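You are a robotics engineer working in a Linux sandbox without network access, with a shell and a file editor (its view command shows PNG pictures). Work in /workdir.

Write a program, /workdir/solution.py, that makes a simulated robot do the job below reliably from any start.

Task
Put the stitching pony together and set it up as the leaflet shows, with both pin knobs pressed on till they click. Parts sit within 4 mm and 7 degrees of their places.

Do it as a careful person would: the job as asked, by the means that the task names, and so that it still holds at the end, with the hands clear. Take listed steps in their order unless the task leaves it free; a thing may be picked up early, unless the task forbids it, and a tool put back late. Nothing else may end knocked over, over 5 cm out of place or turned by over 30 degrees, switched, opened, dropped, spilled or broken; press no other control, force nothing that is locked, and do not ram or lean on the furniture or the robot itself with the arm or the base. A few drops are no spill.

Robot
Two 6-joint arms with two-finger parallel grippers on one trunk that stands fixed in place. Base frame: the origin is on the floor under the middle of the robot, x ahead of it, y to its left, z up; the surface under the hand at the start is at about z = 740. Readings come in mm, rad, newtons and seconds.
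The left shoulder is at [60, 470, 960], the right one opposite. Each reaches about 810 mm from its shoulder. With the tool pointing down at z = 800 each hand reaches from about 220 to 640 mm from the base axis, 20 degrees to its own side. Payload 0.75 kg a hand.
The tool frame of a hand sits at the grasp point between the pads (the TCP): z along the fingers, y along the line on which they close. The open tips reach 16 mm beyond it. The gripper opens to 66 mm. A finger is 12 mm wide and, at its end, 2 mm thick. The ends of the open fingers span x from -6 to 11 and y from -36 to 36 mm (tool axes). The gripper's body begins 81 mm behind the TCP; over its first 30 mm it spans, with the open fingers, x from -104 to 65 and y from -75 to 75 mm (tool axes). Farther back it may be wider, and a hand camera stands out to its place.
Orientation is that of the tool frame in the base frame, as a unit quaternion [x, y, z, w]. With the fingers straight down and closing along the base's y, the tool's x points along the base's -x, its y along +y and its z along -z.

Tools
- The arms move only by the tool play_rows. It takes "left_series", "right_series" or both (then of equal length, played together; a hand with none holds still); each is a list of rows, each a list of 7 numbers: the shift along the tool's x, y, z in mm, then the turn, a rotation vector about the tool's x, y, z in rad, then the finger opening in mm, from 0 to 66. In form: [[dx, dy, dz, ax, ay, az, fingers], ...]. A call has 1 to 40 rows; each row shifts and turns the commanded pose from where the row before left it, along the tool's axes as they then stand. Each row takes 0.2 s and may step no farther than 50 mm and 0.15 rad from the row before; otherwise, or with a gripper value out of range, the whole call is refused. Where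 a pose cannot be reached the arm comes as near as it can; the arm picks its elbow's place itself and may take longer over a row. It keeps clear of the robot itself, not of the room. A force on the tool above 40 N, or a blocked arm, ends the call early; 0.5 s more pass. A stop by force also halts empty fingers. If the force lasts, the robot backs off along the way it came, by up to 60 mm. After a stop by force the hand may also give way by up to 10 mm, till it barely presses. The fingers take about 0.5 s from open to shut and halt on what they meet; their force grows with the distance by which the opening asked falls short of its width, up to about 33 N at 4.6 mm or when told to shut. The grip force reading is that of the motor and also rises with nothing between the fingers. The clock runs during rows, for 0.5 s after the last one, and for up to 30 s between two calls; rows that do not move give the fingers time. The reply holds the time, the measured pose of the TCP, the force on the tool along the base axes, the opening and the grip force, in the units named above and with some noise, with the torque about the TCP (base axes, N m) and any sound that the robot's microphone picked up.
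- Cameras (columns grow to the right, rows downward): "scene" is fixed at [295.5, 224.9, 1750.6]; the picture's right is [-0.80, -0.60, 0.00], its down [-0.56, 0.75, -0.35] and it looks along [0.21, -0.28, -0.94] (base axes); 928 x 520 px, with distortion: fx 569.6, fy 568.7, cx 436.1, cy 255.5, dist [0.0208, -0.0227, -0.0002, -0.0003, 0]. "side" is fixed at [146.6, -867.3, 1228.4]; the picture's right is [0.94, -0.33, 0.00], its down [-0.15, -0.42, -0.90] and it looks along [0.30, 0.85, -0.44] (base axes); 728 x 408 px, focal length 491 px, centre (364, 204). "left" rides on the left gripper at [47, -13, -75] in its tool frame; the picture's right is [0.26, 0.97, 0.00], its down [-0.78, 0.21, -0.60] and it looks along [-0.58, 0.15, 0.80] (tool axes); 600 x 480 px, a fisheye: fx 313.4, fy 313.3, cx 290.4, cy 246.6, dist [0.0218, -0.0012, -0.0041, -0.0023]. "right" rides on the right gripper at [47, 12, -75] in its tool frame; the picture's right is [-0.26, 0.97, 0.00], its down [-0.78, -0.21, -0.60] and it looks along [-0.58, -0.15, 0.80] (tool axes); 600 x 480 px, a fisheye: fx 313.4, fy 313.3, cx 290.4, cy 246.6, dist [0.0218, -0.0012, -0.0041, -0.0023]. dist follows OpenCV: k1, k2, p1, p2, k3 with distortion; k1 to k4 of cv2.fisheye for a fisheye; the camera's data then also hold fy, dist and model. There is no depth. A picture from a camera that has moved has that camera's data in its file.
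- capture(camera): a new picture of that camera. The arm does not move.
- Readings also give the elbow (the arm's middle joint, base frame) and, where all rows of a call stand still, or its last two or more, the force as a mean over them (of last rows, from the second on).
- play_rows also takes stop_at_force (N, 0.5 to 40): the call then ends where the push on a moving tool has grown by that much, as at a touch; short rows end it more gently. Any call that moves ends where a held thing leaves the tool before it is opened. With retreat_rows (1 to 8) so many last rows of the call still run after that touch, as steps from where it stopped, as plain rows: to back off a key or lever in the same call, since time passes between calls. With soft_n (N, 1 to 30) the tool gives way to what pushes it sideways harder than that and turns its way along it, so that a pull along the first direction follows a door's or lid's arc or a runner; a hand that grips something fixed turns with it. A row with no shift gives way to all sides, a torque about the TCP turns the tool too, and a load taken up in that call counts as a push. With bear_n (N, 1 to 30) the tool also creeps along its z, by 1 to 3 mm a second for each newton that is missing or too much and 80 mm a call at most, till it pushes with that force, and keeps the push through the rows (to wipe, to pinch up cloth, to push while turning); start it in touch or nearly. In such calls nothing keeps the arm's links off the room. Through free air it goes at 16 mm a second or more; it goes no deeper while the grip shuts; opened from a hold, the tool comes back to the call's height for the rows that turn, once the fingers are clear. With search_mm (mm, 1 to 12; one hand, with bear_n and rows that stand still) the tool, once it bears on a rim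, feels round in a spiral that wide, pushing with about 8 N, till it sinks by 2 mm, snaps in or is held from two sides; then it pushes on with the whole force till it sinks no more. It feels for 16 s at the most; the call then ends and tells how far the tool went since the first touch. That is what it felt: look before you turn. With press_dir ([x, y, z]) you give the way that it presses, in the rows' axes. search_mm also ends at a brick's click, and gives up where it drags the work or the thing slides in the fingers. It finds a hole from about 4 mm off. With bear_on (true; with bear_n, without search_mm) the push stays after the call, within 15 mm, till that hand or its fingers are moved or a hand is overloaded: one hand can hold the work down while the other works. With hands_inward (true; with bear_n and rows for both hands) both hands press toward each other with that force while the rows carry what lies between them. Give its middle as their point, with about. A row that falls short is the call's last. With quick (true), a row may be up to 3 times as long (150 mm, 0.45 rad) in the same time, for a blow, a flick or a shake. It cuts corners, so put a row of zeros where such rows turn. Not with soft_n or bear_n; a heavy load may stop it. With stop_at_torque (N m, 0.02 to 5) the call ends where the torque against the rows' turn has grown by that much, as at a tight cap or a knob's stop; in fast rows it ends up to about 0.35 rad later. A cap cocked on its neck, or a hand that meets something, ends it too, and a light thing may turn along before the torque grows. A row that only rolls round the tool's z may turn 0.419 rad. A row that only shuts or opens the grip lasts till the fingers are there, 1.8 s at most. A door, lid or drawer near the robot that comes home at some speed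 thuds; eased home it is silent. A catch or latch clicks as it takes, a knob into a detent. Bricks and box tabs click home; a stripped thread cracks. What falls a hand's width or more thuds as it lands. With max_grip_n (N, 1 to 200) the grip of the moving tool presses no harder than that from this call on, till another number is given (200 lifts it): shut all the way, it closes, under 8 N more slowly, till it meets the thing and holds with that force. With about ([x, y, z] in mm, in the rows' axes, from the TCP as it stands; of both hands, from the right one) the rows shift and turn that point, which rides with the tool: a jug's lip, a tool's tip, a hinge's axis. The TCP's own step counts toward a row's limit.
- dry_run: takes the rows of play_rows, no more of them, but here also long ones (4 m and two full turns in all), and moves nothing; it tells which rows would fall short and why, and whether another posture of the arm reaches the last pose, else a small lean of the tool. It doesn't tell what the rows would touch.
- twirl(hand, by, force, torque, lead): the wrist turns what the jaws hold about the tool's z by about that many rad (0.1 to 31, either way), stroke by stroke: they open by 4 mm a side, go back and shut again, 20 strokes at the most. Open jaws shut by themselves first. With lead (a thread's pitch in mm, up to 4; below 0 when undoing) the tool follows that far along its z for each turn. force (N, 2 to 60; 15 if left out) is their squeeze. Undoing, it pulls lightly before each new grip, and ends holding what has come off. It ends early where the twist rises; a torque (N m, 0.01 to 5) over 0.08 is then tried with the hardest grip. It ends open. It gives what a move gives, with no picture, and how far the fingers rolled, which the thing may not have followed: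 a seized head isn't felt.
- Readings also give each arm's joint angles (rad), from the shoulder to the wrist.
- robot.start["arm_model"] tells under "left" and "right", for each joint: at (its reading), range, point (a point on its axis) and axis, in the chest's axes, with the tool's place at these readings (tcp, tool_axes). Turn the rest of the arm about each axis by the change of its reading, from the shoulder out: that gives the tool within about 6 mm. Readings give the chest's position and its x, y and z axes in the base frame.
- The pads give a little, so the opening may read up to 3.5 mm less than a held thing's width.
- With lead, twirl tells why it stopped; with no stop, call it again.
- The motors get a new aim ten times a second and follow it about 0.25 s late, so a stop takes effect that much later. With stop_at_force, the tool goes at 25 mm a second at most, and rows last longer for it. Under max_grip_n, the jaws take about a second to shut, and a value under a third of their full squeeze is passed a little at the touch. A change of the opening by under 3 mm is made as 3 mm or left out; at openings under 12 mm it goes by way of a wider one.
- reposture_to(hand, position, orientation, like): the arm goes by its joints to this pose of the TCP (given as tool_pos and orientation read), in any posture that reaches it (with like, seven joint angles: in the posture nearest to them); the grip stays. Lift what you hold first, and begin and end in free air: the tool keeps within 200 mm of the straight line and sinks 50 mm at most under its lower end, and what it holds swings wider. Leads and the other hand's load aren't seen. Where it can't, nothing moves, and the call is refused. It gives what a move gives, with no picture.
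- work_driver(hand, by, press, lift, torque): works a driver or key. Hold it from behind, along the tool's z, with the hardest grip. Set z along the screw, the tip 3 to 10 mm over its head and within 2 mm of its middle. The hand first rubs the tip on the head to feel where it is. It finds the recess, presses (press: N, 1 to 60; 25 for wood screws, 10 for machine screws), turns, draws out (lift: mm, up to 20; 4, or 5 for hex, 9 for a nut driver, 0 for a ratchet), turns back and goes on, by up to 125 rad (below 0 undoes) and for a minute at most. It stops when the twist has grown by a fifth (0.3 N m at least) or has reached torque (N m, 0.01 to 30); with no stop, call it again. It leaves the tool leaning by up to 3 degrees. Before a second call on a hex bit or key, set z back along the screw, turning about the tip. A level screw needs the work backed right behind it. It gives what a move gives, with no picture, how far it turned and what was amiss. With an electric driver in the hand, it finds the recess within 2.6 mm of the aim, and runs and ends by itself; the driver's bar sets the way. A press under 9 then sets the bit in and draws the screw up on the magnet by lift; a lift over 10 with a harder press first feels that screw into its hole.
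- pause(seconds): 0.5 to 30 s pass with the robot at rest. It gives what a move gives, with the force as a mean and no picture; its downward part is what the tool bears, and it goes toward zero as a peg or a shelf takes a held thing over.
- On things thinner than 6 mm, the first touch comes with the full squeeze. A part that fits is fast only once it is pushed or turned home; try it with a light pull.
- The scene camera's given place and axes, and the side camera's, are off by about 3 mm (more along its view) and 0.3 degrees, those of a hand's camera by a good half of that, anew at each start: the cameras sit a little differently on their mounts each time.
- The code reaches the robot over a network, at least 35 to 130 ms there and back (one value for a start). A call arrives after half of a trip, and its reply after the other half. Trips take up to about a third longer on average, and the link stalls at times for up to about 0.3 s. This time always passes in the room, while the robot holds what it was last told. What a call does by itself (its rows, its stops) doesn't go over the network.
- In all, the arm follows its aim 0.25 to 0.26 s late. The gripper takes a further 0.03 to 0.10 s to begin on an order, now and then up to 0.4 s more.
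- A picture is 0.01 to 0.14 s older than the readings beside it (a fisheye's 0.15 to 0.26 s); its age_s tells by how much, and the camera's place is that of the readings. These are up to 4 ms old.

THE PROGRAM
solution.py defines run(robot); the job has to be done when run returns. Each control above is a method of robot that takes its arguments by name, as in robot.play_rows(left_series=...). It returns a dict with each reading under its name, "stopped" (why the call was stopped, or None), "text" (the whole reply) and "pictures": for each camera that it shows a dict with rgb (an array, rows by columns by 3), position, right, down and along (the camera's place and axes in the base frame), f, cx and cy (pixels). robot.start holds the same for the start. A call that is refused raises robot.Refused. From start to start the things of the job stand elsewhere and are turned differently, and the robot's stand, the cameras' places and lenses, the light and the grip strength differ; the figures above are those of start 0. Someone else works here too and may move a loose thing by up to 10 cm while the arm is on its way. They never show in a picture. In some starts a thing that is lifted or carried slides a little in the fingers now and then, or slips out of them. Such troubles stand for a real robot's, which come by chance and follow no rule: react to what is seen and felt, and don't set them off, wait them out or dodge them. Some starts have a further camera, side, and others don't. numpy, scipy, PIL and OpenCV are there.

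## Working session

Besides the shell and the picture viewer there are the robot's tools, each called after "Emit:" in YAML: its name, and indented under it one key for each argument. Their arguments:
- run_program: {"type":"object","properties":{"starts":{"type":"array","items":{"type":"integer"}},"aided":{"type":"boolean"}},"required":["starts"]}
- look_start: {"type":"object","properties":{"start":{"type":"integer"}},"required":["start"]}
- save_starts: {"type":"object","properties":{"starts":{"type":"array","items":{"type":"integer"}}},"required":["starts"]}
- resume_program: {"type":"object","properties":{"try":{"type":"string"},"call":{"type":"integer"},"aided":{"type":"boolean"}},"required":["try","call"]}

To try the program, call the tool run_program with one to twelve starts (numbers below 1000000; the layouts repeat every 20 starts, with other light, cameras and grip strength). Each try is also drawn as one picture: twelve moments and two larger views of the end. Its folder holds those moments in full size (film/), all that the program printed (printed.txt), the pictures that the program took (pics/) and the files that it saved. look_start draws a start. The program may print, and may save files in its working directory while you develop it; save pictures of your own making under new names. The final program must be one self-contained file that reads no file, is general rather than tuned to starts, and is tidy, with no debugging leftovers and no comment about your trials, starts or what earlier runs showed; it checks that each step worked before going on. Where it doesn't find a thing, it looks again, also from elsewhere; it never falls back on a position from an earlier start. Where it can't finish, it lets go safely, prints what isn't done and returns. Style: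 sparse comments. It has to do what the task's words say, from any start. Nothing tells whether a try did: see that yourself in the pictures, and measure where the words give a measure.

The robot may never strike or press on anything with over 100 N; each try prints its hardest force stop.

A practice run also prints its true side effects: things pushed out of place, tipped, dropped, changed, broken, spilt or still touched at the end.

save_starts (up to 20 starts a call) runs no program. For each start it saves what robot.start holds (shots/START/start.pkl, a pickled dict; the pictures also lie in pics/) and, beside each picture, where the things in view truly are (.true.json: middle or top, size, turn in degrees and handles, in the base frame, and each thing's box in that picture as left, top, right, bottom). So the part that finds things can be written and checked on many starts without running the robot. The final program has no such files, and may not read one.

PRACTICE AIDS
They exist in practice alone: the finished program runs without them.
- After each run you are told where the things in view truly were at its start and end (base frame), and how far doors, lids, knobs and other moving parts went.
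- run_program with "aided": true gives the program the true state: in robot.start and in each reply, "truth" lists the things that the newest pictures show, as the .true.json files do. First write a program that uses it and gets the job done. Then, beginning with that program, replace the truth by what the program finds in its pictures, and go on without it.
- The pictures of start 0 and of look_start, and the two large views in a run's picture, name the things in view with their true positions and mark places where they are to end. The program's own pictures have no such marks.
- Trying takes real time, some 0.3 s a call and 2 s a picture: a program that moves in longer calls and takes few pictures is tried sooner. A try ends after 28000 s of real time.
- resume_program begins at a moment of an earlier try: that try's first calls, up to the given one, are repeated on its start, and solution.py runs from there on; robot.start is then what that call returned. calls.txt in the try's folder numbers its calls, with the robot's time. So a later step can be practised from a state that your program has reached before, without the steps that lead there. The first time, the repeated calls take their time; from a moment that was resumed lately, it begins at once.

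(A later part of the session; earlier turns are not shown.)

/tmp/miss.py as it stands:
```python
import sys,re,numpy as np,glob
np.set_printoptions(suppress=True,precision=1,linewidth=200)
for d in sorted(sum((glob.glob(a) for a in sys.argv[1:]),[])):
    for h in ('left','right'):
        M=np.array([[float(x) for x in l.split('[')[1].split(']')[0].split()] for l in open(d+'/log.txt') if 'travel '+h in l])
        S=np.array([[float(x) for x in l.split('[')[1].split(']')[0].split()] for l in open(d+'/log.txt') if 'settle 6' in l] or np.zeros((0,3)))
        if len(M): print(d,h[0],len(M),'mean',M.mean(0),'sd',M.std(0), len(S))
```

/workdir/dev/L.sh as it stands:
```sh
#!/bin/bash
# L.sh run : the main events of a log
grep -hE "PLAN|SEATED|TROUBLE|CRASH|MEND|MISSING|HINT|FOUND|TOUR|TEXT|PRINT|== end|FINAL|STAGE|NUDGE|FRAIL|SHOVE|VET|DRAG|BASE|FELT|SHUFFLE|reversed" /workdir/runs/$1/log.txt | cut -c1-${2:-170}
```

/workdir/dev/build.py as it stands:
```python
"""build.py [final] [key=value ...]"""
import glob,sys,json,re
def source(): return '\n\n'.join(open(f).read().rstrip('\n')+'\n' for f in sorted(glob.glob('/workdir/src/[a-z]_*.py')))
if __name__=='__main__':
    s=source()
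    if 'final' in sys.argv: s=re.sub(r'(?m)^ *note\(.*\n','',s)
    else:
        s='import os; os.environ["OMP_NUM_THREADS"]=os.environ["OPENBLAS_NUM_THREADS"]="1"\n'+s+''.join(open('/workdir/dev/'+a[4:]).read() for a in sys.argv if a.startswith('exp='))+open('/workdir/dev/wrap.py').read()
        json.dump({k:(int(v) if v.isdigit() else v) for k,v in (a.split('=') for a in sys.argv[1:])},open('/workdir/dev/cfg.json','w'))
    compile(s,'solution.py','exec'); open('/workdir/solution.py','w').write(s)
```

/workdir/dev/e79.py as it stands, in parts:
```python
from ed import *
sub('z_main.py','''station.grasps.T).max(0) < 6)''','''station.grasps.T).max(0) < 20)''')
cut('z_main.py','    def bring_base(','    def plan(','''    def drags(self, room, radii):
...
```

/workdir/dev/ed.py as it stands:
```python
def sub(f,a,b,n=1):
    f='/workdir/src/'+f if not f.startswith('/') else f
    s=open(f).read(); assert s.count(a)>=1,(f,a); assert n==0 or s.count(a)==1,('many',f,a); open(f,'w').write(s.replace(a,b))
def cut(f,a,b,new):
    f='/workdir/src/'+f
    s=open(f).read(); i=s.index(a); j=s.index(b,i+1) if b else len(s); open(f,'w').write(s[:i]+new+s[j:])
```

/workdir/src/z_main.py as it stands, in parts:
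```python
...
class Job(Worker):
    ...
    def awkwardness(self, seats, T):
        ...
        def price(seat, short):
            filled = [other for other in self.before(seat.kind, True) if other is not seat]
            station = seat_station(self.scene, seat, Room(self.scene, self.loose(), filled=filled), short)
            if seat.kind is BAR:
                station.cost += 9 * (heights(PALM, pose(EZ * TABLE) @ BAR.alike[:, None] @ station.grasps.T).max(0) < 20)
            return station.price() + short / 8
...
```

```bash
cd /workdir/dev; cat > e81.py <<'EOF'
from ed import *
sub('z_main.py','''station.grasps.T).max(0) < 20)''','''station.grasps.T).max(0) < 6)''')
EOF
PYTHONPATH=. python3 e81.py; (python3 t13.py 16 17 > /tmp/a.txt 2>&1 &  python3 t13.py 10 6 > /tmp/b.txt 2>&1; wait); cat /tmp/a.txt /tmp/b.txt; python3 build.py calls=2300
```

```text
16 43 spaL~ spaL0 jawL2 jawL1 covL~ covL3 covR~ covL2 draR~ draR9s45 shove1 wasL4 wedR~ wedL3 reeL0 reeL0 bluL1 golR~ golL0 knoL1 knoR~ knoL1 beeR2 neeL~ neeR0
17 80 DRAG(left [-14.00 -14.00   0.00] -8) jawL~ bluR~ FRAIL(cover 6.6 [ 586.00 -391.00  749.00]) spaL0 jawL1 jawL1 covR~ covR~ covL~ covL3 covR~ covL~ covL3 draR8s20 shove0 wasL3 wedR~ wedL1 reeL0 reeL0 bluL0 golL1 knoR~ knoL1 knoR~ knoL1 neeR0 beeR2
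10 84 DRAG(left [-40.00   0.00   0.00] 0) NUDGE(jaw [ 9.00 72.00 -0.00] 23) FRAIL(jaw 8.0 [532.00 312.00 830.00]) spaL0 jawL1 jawL1 covR~ covR1 covR~ covL2 draR~ draL3 wasL~ wasR4 wedR1 reeL1 reeR2 bluR0 golR0 knoR1 knoR1 neeL0 beeL2
6 40 wasL~ knoL~ spaL0 jawL3 jawL5 covR~ covL1 covR~ covL1 draR~ draR10s45 shove1 wasL2 wedL1 reeL0 reeL0 bluL0 golR~ golL0 knoL1 knoL2 neeL1 beeR2
```

Emit:
run_program:
  starts: [76,97,110,109,117,116,106,113]

```text
start 76: the program ran to its end; ended at 2118 s after 1609 calls; force stops 0; side effects: none; picture: runs/042_start76/film.png
truly, at the start (base frame, mm): stitching pony base middle [592.0, 54.0, 761.0], turned -91.0 degrees; spacer block middle [359.0, 312.0, 762.0], turned -114.0 degrees; pony jaw middle [318.0, 223.0, 754.0], turned -102.0 degrees; leather jaw cover middle [417.0, -58.0, 751.0], turned -120.0 degrees; pony jaw middle [573.0, 433.0, 749.0], turned -94.0 degrees; leather jaw cover middle [482.0, -225.0, 751.0], turned 101.0 degrees; draw bar middle [335.0, -89.0, 747.0], turned 75.0 degrees; leather washer middle [491.0, -22.0, 757.0], turned 96.0 degrees; wedge middle [498.0, -166.0, 768.0], turned -82.0 degrees; reel pin middle [396.0, 194.0, 785.0], turned -89.0 degrees; thread reel middle [554.0, -189.0, 764.0], turned 90.0 degrees; reel pin middle [396.0, 148.0, 785.0], turned -89.0 degrees; thread reel middle [443.0, -166.0, 764.0], turned -32.0 degrees; needle case middle [496.0, 188.0, 771.0], turned -4.0 degrees; beeswax block middle [333.0, -239.0, 752.0], turned -60.0 degrees; pin knob middle [469.0, 137.0, 749.0], turned -141.0 degrees
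truly, at the end (base frame, mm): stitching pony base middle [592.0, 54.0, 761.0], turned -91.0 degrees; spacer block middle [592.0, 54.0, 811.0], turned 89.0 degrees; pony jaw middle [592.0, 36.0, 838.0], turned -91.0 degrees; leather jaw cover middle [591.0, 44.0, 913.0], turned -91.0 degrees; pony jaw middle [593.0, 72.0, 838.0], turned 89.0 degrees; leather jaw cover middle [593.0, 64.0, 913.0], turned -91.0 degrees; draw bar middle [592.0, 53.0, 817.0], turned -92.0 degrees; leather washer middle [594.0, 93.0, 817.0], turned -91.0 degrees; wedge middle [594.0, 107.0, 822.0], turned 90.0 degrees; thread reel middle [566.0, 182.0, 788.0], turned -103.0 degrees; thread reel middle [622.0, 182.0, 788.0], turned -30.0 degrees; needle case middle [617.0, -72.0, 780.0], turned 53.0 degrees; beeswax block middle [565.0, -71.0, 769.0], turned 89.0 degrees; pin knob middle [566.0, 182.0, 825.0], turned -98.0 degrees; pin knob middle [622.0, 182.0, 825.0], turned -108.0 degrees; green mailer left front ear middle [351.0, -489.0, 741.0], turned to -0.0 degrees (shut 90.0, open 0.0)
truly, parts that move: green mailer left front ear turns from 90 (shut) to 0 (open) degrees: -0 at the start, -0 to -0 on the way, -0 at the end

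start 97: the program ran to its end; ended at 1997 s after 1439 calls; force stops 1, the hardest at 40 N; side effects: none; picture: runs/042_start97/film.png
truly, at the start (base frame, mm): stitching pony base middle [601.0, 87.0, 761.0], turned -88.0 degrees; spacer block middle [740.0, 359.0, 781.0], turned 40.0 degrees; pony jaw middle [497.0, 381.0, 754.0], turned 155.0 degrees; leather jaw cover middle [399.0, -243.0, 751.0], turned 7.0 degrees; pony jaw middle [634.0, 380.0, 824.0], turned 95.0 degrees; leather jaw cover middle [760.0, -293.0, 751.0], turned 167.0 degrees; draw bar middle [412.0, -89.0, 747.0], turned -85.0 degrees; leather washer middle [358.0, 87.0, 757.0], turned -117.0 degrees; wedge middle [508.0, -174.0, 768.0], turned 32.0 degrees; reel pin middle [456.0, 215.0, 785.0], turned -77.0 degrees; thread reel middle [490.0, -96.0, 764.0], turned -168.0 degrees; reel pin middle [466.0, 170.0, 785.0], turned -77.0 degrees; thread reel middle [621.0, -237.0, 764.0], turned 145.0 degrees; needle case middle [486.0, -5.0, 771.0], turned -88.0 degrees; beeswax block middle [638.0, -318.0, 752.0], turned -66.0 degrees; pin knob middle [455.0, -267.0, 749.0], turned -173.0 degrees
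truly, at the end (base frame, mm): stitching pony base middle [587.0, 69.0, 761.0], turned -96.0 degrees; spacer block middle [587.0, 68.0, 811.0], turned 84.0 degrees; pony jaw middle [585.0, 51.0, 838.0], turned -96.0 degrees; leather jaw cover middle [588.0, 78.0, 913.0], turned 84.0 degrees; pony jaw middle [589.0, 86.0, 838.0], turned 84.0 degrees; leather jaw cover middle [586.0, 59.0, 913.0], turned -96.0 degrees; draw bar middle [587.0, 68.0, 817.0], turned -96.0 degrees; leather washer middle [592.0, 106.0, 817.0], turned -96.0 degrees; wedge middle [593.0, 122.0, 823.0], turned 85.0 degrees; thread reel middle [575.0, 199.0, 788.0], turned 132.0 degrees; thread reel middle [630.0, 192.0, 788.0], turned -57.0 degrees; needle case middle [600.0, -60.0, 780.0], turned -72.0 degrees; beeswax block middle [548.0, -54.0, 769.0], turned -96.0 degrees; pin knob middle [574.0, 199.0, 825.0], turned -21.0 degrees; pin knob middle [630.0, 193.0, 825.0], turned -10.0 degrees; green mailer left front ear middle [401.0, -489.0, 741.0], turned to -0.0 degrees (shut 90.0, open 0.0)
truly, parts that move: green mailer left front ear turns from 90 (shut) to 0 (open) degrees: -0 at the start, -0 to -0 on the way, -0 at the end

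start 110: the program ran to its end; ended at 1838 s after 1368 calls; force stops 0; side effects: none; picture: runs/042_start110/film.png
truly, at the start (base frame, mm): stitching pony base middle [600.0, 55.0, 761.0], turned 84.0 degrees; spacer block middle [362.0, 341.0, 781.0], turned 69.0 degrees; pony jaw middle [765.0, 346.0, 754.0], turned 65.0 degrees; leather jaw cover middle [599.0, -157.0, 751.0], turned -3.0 degrees; pony jaw middle [543.0, 394.0, 749.0], turned -168.0 degrees; leather jaw cover middle [323.0, -174.0, 751.0], turned 170.0 degrees; draw bar middle [384.0, -183.0, 747.0], turned -88.0 degrees; leather washer middle [472.0, 180.0, 757.0], turned -1.0 degrees; wedge middle [467.0, -244.0, 768.0], turned -51.0 degrees; reel pin middle [372.0, 252.0, 785.0], turned -93.0 degrees; thread reel middle [637.0, -279.0, 764.0], turned -158.0 degrees; reel pin middle [370.0, 206.0, 785.0], turned -93.0 degrees; thread reel middle [456.0, -66.0, 764.0], turned -113.0 degrees; needle case middle [351.0, -59.0, 771.0], turned 120.0 degrees; beeswax block middle [394.0, 15.0, 752.0], turned -36.0 degrees; pin knob middle [500.0, -201.0, 749.0], turned -76.0 degrees
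truly, at the end (base frame, mm): stitching pony base middle [561.0, 52.0, 761.0], turned 85.0 degrees; spacer block middle [561.0, 52.0, 811.0], turned -95.0 degrees; pony jaw middle [560.0, 34.0, 838.0], turned -95.0 degrees; leather jaw cover middle [562.0, 62.0, 913.0], turned -95.0 degrees; pony jaw middle [563.0, 70.0, 838.0], turned 85.0 degrees; leather jaw cover middle [561.0, 43.0, 913.0], turned 85.0 degrees; draw bar middle [561.0, 54.0, 817.0], turned 87.0 degrees; leather washer middle [559.0, 14.0, 817.0], turned 85.0 degrees; wedge middle [558.0, -1.0, 822.0], turned -95.0 degrees; thread reel middle [578.0, -79.0, 788.0], turned 176.0 degrees; thread reel middle [523.0, -73.0, 788.0], turned -76.0 degrees; needle case middle [545.0, 180.0, 780.0], turned 103.0 degrees; beeswax block middle [598.0, 175.0, 769.0], turned -94.0 degrees; pin knob middle [522.0, -73.0, 825.0], turned 67.0 degrees; pin knob middle [578.0, -78.0, 825.0], turned -81.0 degrees; green mailer left front ear middle [351.0, -489.0, 741.0], turned to -0.0 degrees (shut 90.0, open 0.0)
truly, parts that move: green mailer left front ear turns from 90 (shut) to 0 (open) degrees: -0 at the start, -0 to -0 on the way, -0 at the end

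start 109: the program ran to its end; ended at 1966 s after 1451 calls; force stops 0; side effects: none; picture: runs/042_start109/film.png
truly, at the start (base frame, mm): stitching pony base middle [506.0, 71.0, 761.0], turned -89.0 degrees; spacer block middle [349.0, 268.0, 781.0], turned 73.0 degrees; pony jaw middle [629.0, 118.0, 754.0], turned 89.0 degrees; leather jaw cover middle [704.0, -326.0, 751.0], turned 169.0 degrees; pony jaw middle [713.0, 348.0, 754.0], turned -145.0 degrees; leather jaw cover middle [625.0, -194.0, 751.0], turned 153.0 degrees; draw bar middle [357.0, -268.0, 747.0], turned 101.0 degrees; leather washer middle [546.0, -232.0, 757.0], turned -7.0 degrees; wedge middle [450.0, -178.0, 768.0], turned -176.0 degrees; reel pin middle [373.0, 146.0, 785.0], turned -87.0 degrees; thread reel middle [464.0, -233.0, 764.0], turned 81.0 degrees; reel pin middle [375.0, 100.0, 785.0], turned -87.0 degrees; thread reel middle [554.0, -150.0, 764.0], turned 78.0 degrees; needle case middle [311.0, 189.0, 771.0], turned 169.0 degrees; beeswax block middle [623.0, -89.0, 752.0], turned 47.0 degrees; pin knob middle [677.0, -170.0, 749.0], turned -49.0 degrees
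truly, at the end (base frame, mm): stitching pony base middle [507.0, 71.0, 761.0], turned -89.0 degrees; spacer block middle [507.0, 71.0, 811.0], turned -89.0 degrees; pony jaw middle [507.0, 89.0, 838.0], turned 91.0 degrees; leather jaw cover middle [507.0, 61.0, 913.0], turned -89.0 degrees; pony jaw middle [507.0, 53.0, 838.0], turned -89.0 degrees; leather jaw cover middle [508.0, 81.0, 913.0], turned -89.0 degrees; draw bar middle [508.0, 71.0, 817.0], turned -90.0 degrees; leather washer middle [508.0, 109.0, 817.0], turned 91.0 degrees; wedge middle [508.0, 125.0, 823.0], turned 92.0 degrees; thread reel middle [478.0, 199.0, 788.0], turned 129.0 degrees; thread reel middle [534.0, 199.0, 788.0], turned -41.0 degrees; needle case middle [536.0, -55.0, 780.0], turned -151.0 degrees; beeswax block middle [483.0, -55.0, 769.0], turned 90.0 degrees; pin knob middle [477.0, 199.0, 825.0], turned -2.0 degrees; pin knob middle [533.0, 199.0, 825.0], turned -132.0 degrees; green mailer left front ear middle [351.0, -489.0, 741.0], turned to -0.0 degrees (shut 90.0, open 0.0)
truly, parts that move: green mailer left front ear turns from 90 (shut) to 0 (open) degrees: -0 at the start, -0 to -0 on the way, -0 at the end

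start 117: the program ran to its end; ended at 1997 s after 1502 calls; force stops 0; side effects: none; picture: runs/042_start117/film.png
truly, at the start (base frame, mm): stitching pony base middle [601.0, 87.0, 761.0], turned -88.0 degrees; spacer block middle [740.0, 359.0, 781.0], turned 40.0 degrees; pony jaw middle [497.0, 381.0, 754.0], turned 155.0 degrees; leather jaw cover middle [399.0, -243.0, 751.0], turned 7.0 degrees; pony jaw middle [634.0, 380.0, 824.0], turned 95.0 degrees; leather jaw cover middle [760.0, -293.0, 751.0], turned 167.0 degrees; draw bar middle [412.0, -89.0, 747.0], turned -85.0 degrees; leather washer middle [358.0, 87.0, 757.0], turned -117.0 degrees; wedge middle [508.0, -174.0, 768.0], turned 32.0 degrees; reel pin middle [456.0, 215.0, 785.0], turned -77.0 degrees; thread reel middle [490.0, -96.0, 764.0], turned -168.0 degrees; reel pin middle [466.0, 170.0, 785.0], turned -77.0 degrees; thread reel middle [621.0, -237.0, 764.0], turned 145.0 degrees; needle case middle [486.0, -5.0, 771.0], turned -88.0 degrees; beeswax block middle [638.0, -318.0, 752.0], turned -66.0 degrees; pin knob middle [455.0, -267.0, 749.0], turned -173.0 degrees
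truly, at the end (base frame, mm): stitching pony base middle [577.0, 60.0, 761.0], turned -96.0 degrees; spacer block middle [577.0, 60.0, 811.0], turned 84.0 degrees; pony jaw middle [575.0, 42.0, 838.0], turned -96.0 degrees; leather jaw cover middle [578.0, 69.0, 913.0], turned 84.0 degrees; pony jaw middle [578.0, 78.0, 838.0], turned 84.0 degrees; leather jaw cover middle [575.0, 50.0, 913.0], turned -96.0 degrees; draw bar middle [576.0, 59.0, 817.0], turned -96.0 degrees; leather washer middle [581.0, 98.0, 817.0], turned -96.0 degrees; wedge middle [581.0, 113.0, 822.0], turned -96.0 degrees; thread reel middle [562.0, 191.0, 788.0], turned 143.0 degrees; thread reel middle [618.0, 184.0, 788.0], turned 139.0 degrees; needle case middle [590.0, -68.0, 780.0], turned -131.0 degrees; beeswax block middle [538.0, -63.0, 769.0], turned -96.0 degrees; pin knob middle [562.0, 190.0, 825.0], turned 69.0 degrees; pin knob middle [618.0, 185.0, 825.0], turned -23.0 degrees; green mailer left front ear middle [401.0, -489.0, 741.0], turned to -0.0 degrees (shut 90.0, open 0.0)
truly, parts that move: green mailer left front ear turns from 90 (shut) to 0 (open) degrees: -0 at the start, -0 to -0 on the way, -0 at the end

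start 116: the program ran to its end; ended at 1906 s after 1480 calls; force stops 0; side effects: none; picture: runs/042_start116/film.png
truly, at the start (base frame, mm): stitching pony base middle [592.0, 54.0, 761.0], turned -91.0 degrees; spacer block middle [359.0, 312.0, 762.0], turned -114.0 degrees; pony jaw middle [318.0, 224.0, 754.0], turned -102.0 degrees; leather jaw cover middle [417.0, -58.0, 751.0], turned -120.0 degrees; pony jaw middle [573.0, 433.0, 749.0], turned -94.0 degrees; leather jaw cover middle [482.0, -225.0, 751.0], turned 101.0 degrees; draw bar middle [335.0, -88.0, 747.0], turned 75.0 degrees; leather washer middle [491.0, -22.0, 757.0], turned 96.0 degrees; wedge middle [498.0, -166.0, 768.0], turned -82.0 degrees; reel pin middle [396.0, 194.0, 785.0], turned -89.0 degrees; thread reel middle [554.0, -189.0, 764.0], turned 90.0 degrees; reel pin middle [396.0, 148.0, 785.0], turned -89.0 degrees; thread reel middle [443.0, -165.0, 764.0], turned -32.0 degrees; needle case middle [496.0, 188.0, 771.0], turned -4.0 degrees; beeswax block middle [333.0, -239.0, 752.0], turned -60.0 degrees; pin knob middle [469.0, 137.0, 749.0], turned -140.0 degrees
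truly, at the end (base frame, mm): stitching pony base middle [594.0, 53.0, 761.0], turned -91.0 degrees; spacer block middle [594.0, 53.0, 811.0], turned 89.0 degrees; pony jaw middle [593.0, 35.0, 838.0], turned -91.0 degrees; leather jaw cover middle [594.0, 63.0, 913.0], turned 89.0 degrees; pony jaw middle [594.0, 71.0, 838.0], turned 89.0 degrees; leather jaw cover middle [593.0, 43.0, 913.0], turned -91.0 degrees; draw bar middle [593.0, 51.0, 817.0], turned -92.0 degrees; leather washer middle [595.0, 91.0, 817.0], turned 89.0 degrees; wedge middle [595.0, 105.0, 822.0], turned 89.0 degrees; thread reel middle [567.0, 181.0, 788.0], turned 87.0 degrees; thread reel middle [624.0, 180.0, 788.0], turned -68.0 degrees; needle case middle [619.0, -74.0, 780.0], turned 77.0 degrees; beeswax block middle [566.0, -73.0, 769.0], turned 90.0 degrees; pin knob middle [567.0, 181.0, 825.0], turned -87.0 degrees; pin knob middle [623.0, 180.0, 825.0], turned 137.0 degrees; green mailer left front ear middle [351.0, -489.0, 741.0], turned to -0.0 degrees (shut 90.0, open 0.0)
truly, parts that move: green mailer left front ear turns from 90 (shut) to 0 (open) degrees: -0 at the start, -0 to -0 on the way, -0 at the end

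start 106: the program ran to its end; ended at 1738 s after 1306 calls; force stops 0; side effects: none; picture: runs/042_start106/film.png
truly, at the start (base frame, mm): stitching pony base middle [535.0, 155.0, 761.0], turned -90.0 degrees; spacer block middle [643.0, 286.0, 781.0], turned -45.0 degrees; pony jaw middle [475.0, 441.0, 766.0], turned 86.0 degrees; leather jaw cover middle [583.0, -228.0, 751.0], turned 21.0 degrees; pony jaw middle [307.0, 349.0, 754.0], turned 98.0 degrees; leather jaw cover middle [628.0, -32.0, 751.0], turned -140.0 degrees; draw bar middle [324.0, -66.0, 747.0], turned 75.0 degrees; leather washer middle [659.0, 114.0, 757.0], turned -125.0 degrees; wedge middle [363.0, 449.0, 768.0], turned -44.0 degrees; reel pin middle [380.0, 312.0, 785.0], turned -90.0 degrees; thread reel middle [649.0, -208.0, 764.0], turned 157.0 degrees; reel pin middle [380.0, 266.0, 785.0], turned -90.0 degrees; thread reel middle [662.0, 196.0, 764.0], turned -106.0 degrees; needle case middle [423.0, 221.0, 771.0], turned -144.0 degrees; beeswax block middle [471.0, -39.0, 752.0], turned 114.0 degrees; pin knob middle [419.0, -115.0, 749.0], turned 165.0 degrees
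truly, at the end (base frame, mm): stitching pony base middle [535.0, 155.0, 761.0], turned -90.0 degrees; spacer block middle [535.0, 155.0, 811.0], turned -90.0 degrees; pony jaw middle [536.0, 173.0, 838.0], turned 90.0 degrees; leather jaw cover middle [535.0, 145.0, 913.0], turned 90.0 degrees; pony jaw middle [535.0, 137.0, 838.0], turned -90.0 degrees; leather jaw cover middle [535.0, 164.0, 913.0], turned 90.0 degrees; draw bar middle [536.0, 153.0, 817.0], turned -90.0 degrees; leather washer middle [536.0, 193.0, 817.0], turned -90.0 degrees; wedge middle [536.0, 208.0, 822.0], turned 91.0 degrees; thread reel middle [507.0, 282.0, 788.0], turned -154.0 degrees; thread reel middle [564.0, 282.0, 788.0], turned -162.0 degrees; needle case middle [563.0, 29.0, 780.0], turned -119.0 degrees; beeswax block middle [509.0, 29.0, 769.0], turned 89.0 degrees; pin knob middle [564.0, 283.0, 825.0], turned -103.0 degrees; pin knob middle [507.0, 283.0, 825.0], turned 94.0 degrees; green mailer front wall middle [350.0, -500.0, 741.0], turned to 0.0 degrees (shut 90.0, open 0.0)
truly, parts that move: green mailer front wall turns from 90 (shut) to 0 (open) degrees: 0 at the start, 0 to 0 on the way, 0 at the end

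start 113: the program ran to its end; ended at 1613 s after 1274 calls; force stops 0; side effects: none; picture: runs/042_start113/film.png
truly, at the start (base frame, mm): stitching pony base middle [485.0, 205.0, 761.0], turned -90.0 degrees; spacer block middle [336.0, 433.0, 781.0], turned -141.0 degrees; pony jaw middle [354.0, 531.0, 754.0], turned 36.0 degrees; leather jaw cover middle [609.0, 98.0, 751.0], turned -87.0 degrees; pony jaw middle [680.0, 149.0, 800.0], turned 169.0 degrees; leather jaw cover middle [605.0, -128.0, 751.0], turned 39.0 degrees; draw bar middle [336.0, -31.0, 747.0], turned 44.0 degrees; leather washer middle [594.0, -42.0, 757.0], turned 121.0 degrees; wedge middle [386.0, 304.0, 768.0], turned -81.0 degrees; reel pin middle [309.0, 329.0, 785.0], turned -92.0 degrees; thread reel middle [482.0, -102.0, 764.0], turned -77.0 degrees; reel pin middle [307.0, 283.0, 785.0], turned -92.0 degrees; thread reel middle [592.0, 296.0, 764.0], turned 83.0 degrees; needle case middle [570.0, 150.0, 771.0], turned -10.0 degrees; beeswax block middle [481.0, -39.0, 752.0], turned -60.0 degrees; pin knob middle [550.0, -174.0, 749.0], turned 43.0 degrees
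truly, at the end (base frame, mm): stitching pony base middle [485.0, 206.0, 761.0], turned -90.0 degrees; spacer block middle [485.0, 206.0, 811.0], turned 90.0 degrees; pony jaw middle [485.0, 188.0, 838.0], turned -90.0 degrees; leather jaw cover middle [485.0, 196.0, 913.0], turned 90.0 degrees; pony jaw middle [485.0, 224.0, 838.0], turned 90.0 degrees; leather jaw cover middle [485.0, 215.0, 913.0], turned 90.0 degrees; draw bar middle [486.0, 205.0, 817.0], turned -91.0 degrees; leather washer middle [486.0, 244.0, 817.0], turned 90.0 degrees; wedge middle [486.0, 259.0, 823.0], turned -90.0 degrees; thread reel middle [457.0, 334.0, 788.0], turned -15.0 degrees; thread reel middle [513.0, 333.0, 788.0], turned 37.0 degrees; needle case middle [512.0, 80.0, 780.0], turned -141.0 degrees; beeswax block middle [459.0, 80.0, 769.0], turned -91.0 degrees; pin knob middle [458.0, 334.0, 825.0], turned -167.0 degrees; pin knob middle [513.0, 333.0, 825.0], turned -6.0 degrees; green mailer right front ear middle [301.0, -561.0, 741.0], turned to -0.0 degrees (shut 90.0, open 0.0)
truly, parts that move: green mailer right front ear turns from 90 (shut) to 0 (open) degrees: -0 at the start, -0 to -0 on the way, -0 at the end
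```

```bash
cd /workdir/dev; rm -rf /tmp/src_bak9; cp -r ../src /tmp/src_bak9; for s in 76 97 110 109 117 116 106 113; do echo "== $s"; ./L.sh 042_start$s 135 | grep -E "TROUBLE|CRASH|MEND|MISSING|FOUND|TOUR|NUDGE|DRAG|SHUFFLE|PRINT|force|reach" ; done; python3 /tmp/miss.py '../runs/042_*'
```

```text
== 76
581/174 MEND draw bar 18.95 1.02 1.74
762/206 FOUND washer True 0.81 [588.1 167.5 769.9] [-1.0 -0.0 -0.0]
1609/447 PRINT The stitching pony is set up.
== 97
36/16 DRAG [-14.1 -14.1 0.0] -8.00 [0.1 1.0 2.7 1.1 1.7 2.1 3.2 0.5 0.3 0.0 0.1 0.0 0.8 0.8 0.3 1.6]
52/21   DRAGGED [3.4 9.7 0.3] [8.5 -6.7 -6.1]
53/21   DRAGGED [-6.5 -5.6 3.3] [-6.3 7.6 -3.2]
54/21   DRAGGED [-3.0 -5.8 0.2] [-8.8 6.7 1.4]
58/22   TEXT stopped in row 1 (left hand): the force on the tool passed its limit at 40 N (the readings are from after the stop); the c
60/22 TROUBLE stopped in row 1 (left hand): the force on the tool passed its limit at 40 N (the readings are from after the stop); the 
64/24 MISSING blue reel (0.19 nan)
82/31 FOUND blue reel True 0.79 [600.4 -140.4 764.5] [-0.0 -0.0 1.0]
115/42   SHUFFLE cover False
1439/428 PRINT The stitching pony is set up.
== 110
36/16 DRAG [-40.0 0.0 0.0] 0.00 [0.1 1.2 0.8 1.1 1.1 0.6 3.1 0.6 0.3 0.3 0.0 0.1 0.8 0.8 0.0 1.8]
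54/21   DRAGGED [3.8 9.5 -1.6] [7.6 -7.7 -8.6]
55/21   DRAGGED [-4.4 -4.6 4.3] [-2.6 3.0 -6.7]
56/21   DRAGGED [0.8 -1.6 6.1] [2.8 -4.4 -7.8]
67/26 NUDGE jaw left [767.0 348.6 753.8] [5.2 74.7 -0.0] [0.6 0.2 -0.8] 765.84 -0.62 3 [795.6 389.3 753.8] 28.41
74/28   NUDGED True [1.2 3.1 0.0] 4.93
76/30   SHUFFLE jaw False
1368/394 PRINT The stitching pony is set up.
== 109
40/18 NUDGE jaw left [611.6 165.3 753.7] [1.9 24.8 0.0] [0.5 -0.2 -0.8] 769.68 -2.98 0 [608.1 188.9 753.7] 3.71
49/20   NUDGED True [4.0 -8.7 0.0] 2.85
53/23 NUDGE jaw left [717.7 346.7 753.9] [-34.4 11.2 0.0] [0.7 0.1 -0.7] 772.48 4.30 3 [703.2 347.9 753.9] 20.91
62/25   NUDGED True [7.0 -1.8 -0.0] 2.00
66/28 NUDGE jaw left [710.1 346.1 753.9] [3.0 22.4 0.0] [0.5 -0.1 -0.9] 758.03 -0.30 3 [708.0 367.6 753.9] 3.53
75/30   NUDGED True [4.4 -4.8 -0.2] 3.63
79/33 NUDGE jaw left [712.5 363.0 753.7] [-59.4 17.6 -0.0] [0.5 -0.2 -0.8] 769.38 -3.54 0 [690.4 380.2 753.7] 35.05
88/35   NUDGED True [20.7 1.0 0.2] 23.65
1451/437 PRINT The stitching pony is set up.
== 117
36/16 DRAG [-14.1 -14.1 0.0] -8.00 [0.1 1.0 2.7 1.1 1.7 2.1 3.2 0.5 0.3 0.0 0.1 0.0 0.8 0.8 0.3 1.6]
54/21   DRAGGED [3.7 11.8 -0.1] [8.0 -5.7 -7.6]
55/21   DRAGGED [5.1 6.0 -0.1] [-7.1 10.9 2.5]
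56/21   DRAGGED [-8.5 -11.6 0.2] [4.4 -5.1 -9.6]
129/47   SHUFFLE cover False
243/83 TROUBLE stopped in row 13 (left hand): the held thing left the tool; the commanded pose is now the measured one
259/90 FOUND jaw True 0.83 [535.8 304.1 777.6] [1.0 -0.0 0.0]
279/95 TROUBLE stopped in row 4 (left hand): the held thing left the tool; the commanded pose is now the measured one
295/102 FOUND jaw True 0.84 [541.2 307.8 777.2] [1.0 -0.0 0.0]
1502/445 PRINT The stitching pony is set up.
== 116
326/104   TEXT None (left hand out of reach, approached as far as the arm can: row 4 (row 4: joint 2 at its end (1 is at the shoulder);
492/156 TROUBLE stopped in row 21 (right hand): the held thing left the tool; the commanded pose is now the measured one
508/163 FOUND draw bar True 0.85 [398.8 -167.8 747.0] [0.0 -0.0 1.0]
624/194 MEND draw bar 44.69 0.89 1.53
1480/439 PRINT The stitching pony is set up.
== 106
72/27   SHUFFLE knob 12.17
580/180 MEND draw bar 45.47 0.23 3.25
1306/392 PRINT The stitching pony is set up.
== 113
493/158 MEND draw bar 70.11 1.29 2.58
1274/381 PRINT The stitching pony is set up.
../runs/042_start106 l 92 mean [ 0.1  1.  -0.3  0.3 -0.1 -0.2] sd [2.9 4.  6.5 5.4 5.2 6.1] 2
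../runs/042_start106 r 63 mean [-0.4 -0.2  0.7  0.8  0.1 -1. ] sd [4.1 4.8 7.4 5.4 4.7 6.2] 2
../runs/042_start109 l 102 mean [-0.1  0.   1.   0.1 -0.4 -0.1] sd [3.  4.7 7.8 4.1 5.1 5.5] 3
../runs/042_start109 r 78 mean [-0.2  0.3 -0.5  0.3  0.1  0.1] sd [3.2 4.5 8.  6.2 4.7 7.1] 3
../runs/042_start110 l 77 mean [ 0.   0.1  0.3 -0.5 -0.1  0.2] sd [3.8 5.9 9.2 4.8 5.8 6.5] 6
../runs/042_start110 r 73 mean [-0.   0.9  0.  -0.8 -0.2  0.9] sd [3.3 5.6 9.7 5.1 5.6 6.5] 6
../runs/042_start113 l 93 mean [ 0.3  0.1  0.4 -0.1 -1.1  0.4] sd [1.9 2.9 5.3 3.7 4.3 4.7] 2
../runs/042_start113 r 56 mean [-0.  -0.   0.1  0.1 -0.4  0.3] sd [2.5 3.2 5.8 4.7 4.6 5.7] 2
../runs/042_start116 l 93 mean [ 0.1 -0.2  0.5  0.3 -0.5  0. ] sd [2.5 4.2 6.9 4.2 4.2 5.5] 7
../runs/042_start116 r 86 mean [ 0.2  0.1 -0.  -0.4  0.2 -0.1] sd [2.4 3.1 4.  4.6 3.9 5. ] 7
../runs/042_start117 l 101 mean [-0.3  1.1 -0.4  0.4 -0.2 -0.9] sd [ 3.7  5.8 10.2  5.8  5.8  6.9] 5
../runs/042_start117 r 81 mean [ 0.5  0.9 -1.4 -0.6  0.2  0.1] sd [ 4.7  6.  10.6  5.7  5.3  8.5] 5
../runs/042_start76 l 102 mean [-0.   0.2  0.8  0.1 -0.2 -1. ] sd [ 4.4  5.6 10.1  5.4  6.   7.3] 7
../runs/042_start76 r 81 mean [-0.   0.7 -0.4  0.3  0.1 -0.2] sd [6.  5.  8.8 5.4 5.2 8.1] 7
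../runs/042_start97 l 96 mean [-0.2  0.9 -0.4  0.1  0.5  0.8] sd [2.8 5.1 8.2 4.7 4.8 6.1] 4
../runs/042_start97 r 83 mean [ 0.3  0.3 -0.1  0.5  0.1 -0.6] sd [3.5 4.3 7.2 5.4 5.2 5.4] 4
```

```bash
cd /workdir; ls; ls runs | tail -20; wc -l src/*.py
```

```text
dev
pics
runs
shots
solution.py
src
start0
v
036_start70
036_start76
036_start81
036_start89
036_start90
036_start96
036_start97
037_start76
038_start76
039_start76
040_start76
041_start76
042_start106
042_start109
042_start110
042_start113
042_start116
042_start117
042_start76
042_start97
   321 src/a_geom.py
   176 src/b_parts.py
   103 src/c_robot.py
   151 src/d_view.py
   189 src/e_fit.py
   336 src/f_world.py
   273 src/g_find.py
   199 src/h_arm.py
   258 src/i_plan.py
   170 src/j_route.py
   171 src/k_look.py
   365 src/l_handle.py
   350 src/z_main.py
  3062 total
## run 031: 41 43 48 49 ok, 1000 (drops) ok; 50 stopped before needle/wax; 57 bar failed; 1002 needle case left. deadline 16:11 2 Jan
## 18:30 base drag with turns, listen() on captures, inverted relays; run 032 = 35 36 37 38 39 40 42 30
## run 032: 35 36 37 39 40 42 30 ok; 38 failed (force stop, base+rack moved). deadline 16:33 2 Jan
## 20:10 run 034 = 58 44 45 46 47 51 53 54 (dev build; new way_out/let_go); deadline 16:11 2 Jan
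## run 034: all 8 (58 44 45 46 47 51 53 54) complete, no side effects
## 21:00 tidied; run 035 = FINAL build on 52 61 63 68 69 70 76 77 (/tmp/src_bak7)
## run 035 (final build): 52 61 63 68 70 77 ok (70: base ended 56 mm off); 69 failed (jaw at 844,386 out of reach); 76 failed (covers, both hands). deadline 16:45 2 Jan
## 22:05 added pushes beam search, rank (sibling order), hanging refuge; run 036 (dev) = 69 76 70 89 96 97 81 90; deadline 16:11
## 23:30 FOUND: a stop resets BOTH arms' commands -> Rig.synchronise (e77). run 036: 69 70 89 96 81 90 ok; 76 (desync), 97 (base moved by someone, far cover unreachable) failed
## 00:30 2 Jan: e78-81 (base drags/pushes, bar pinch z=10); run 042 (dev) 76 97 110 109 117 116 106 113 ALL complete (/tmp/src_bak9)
```

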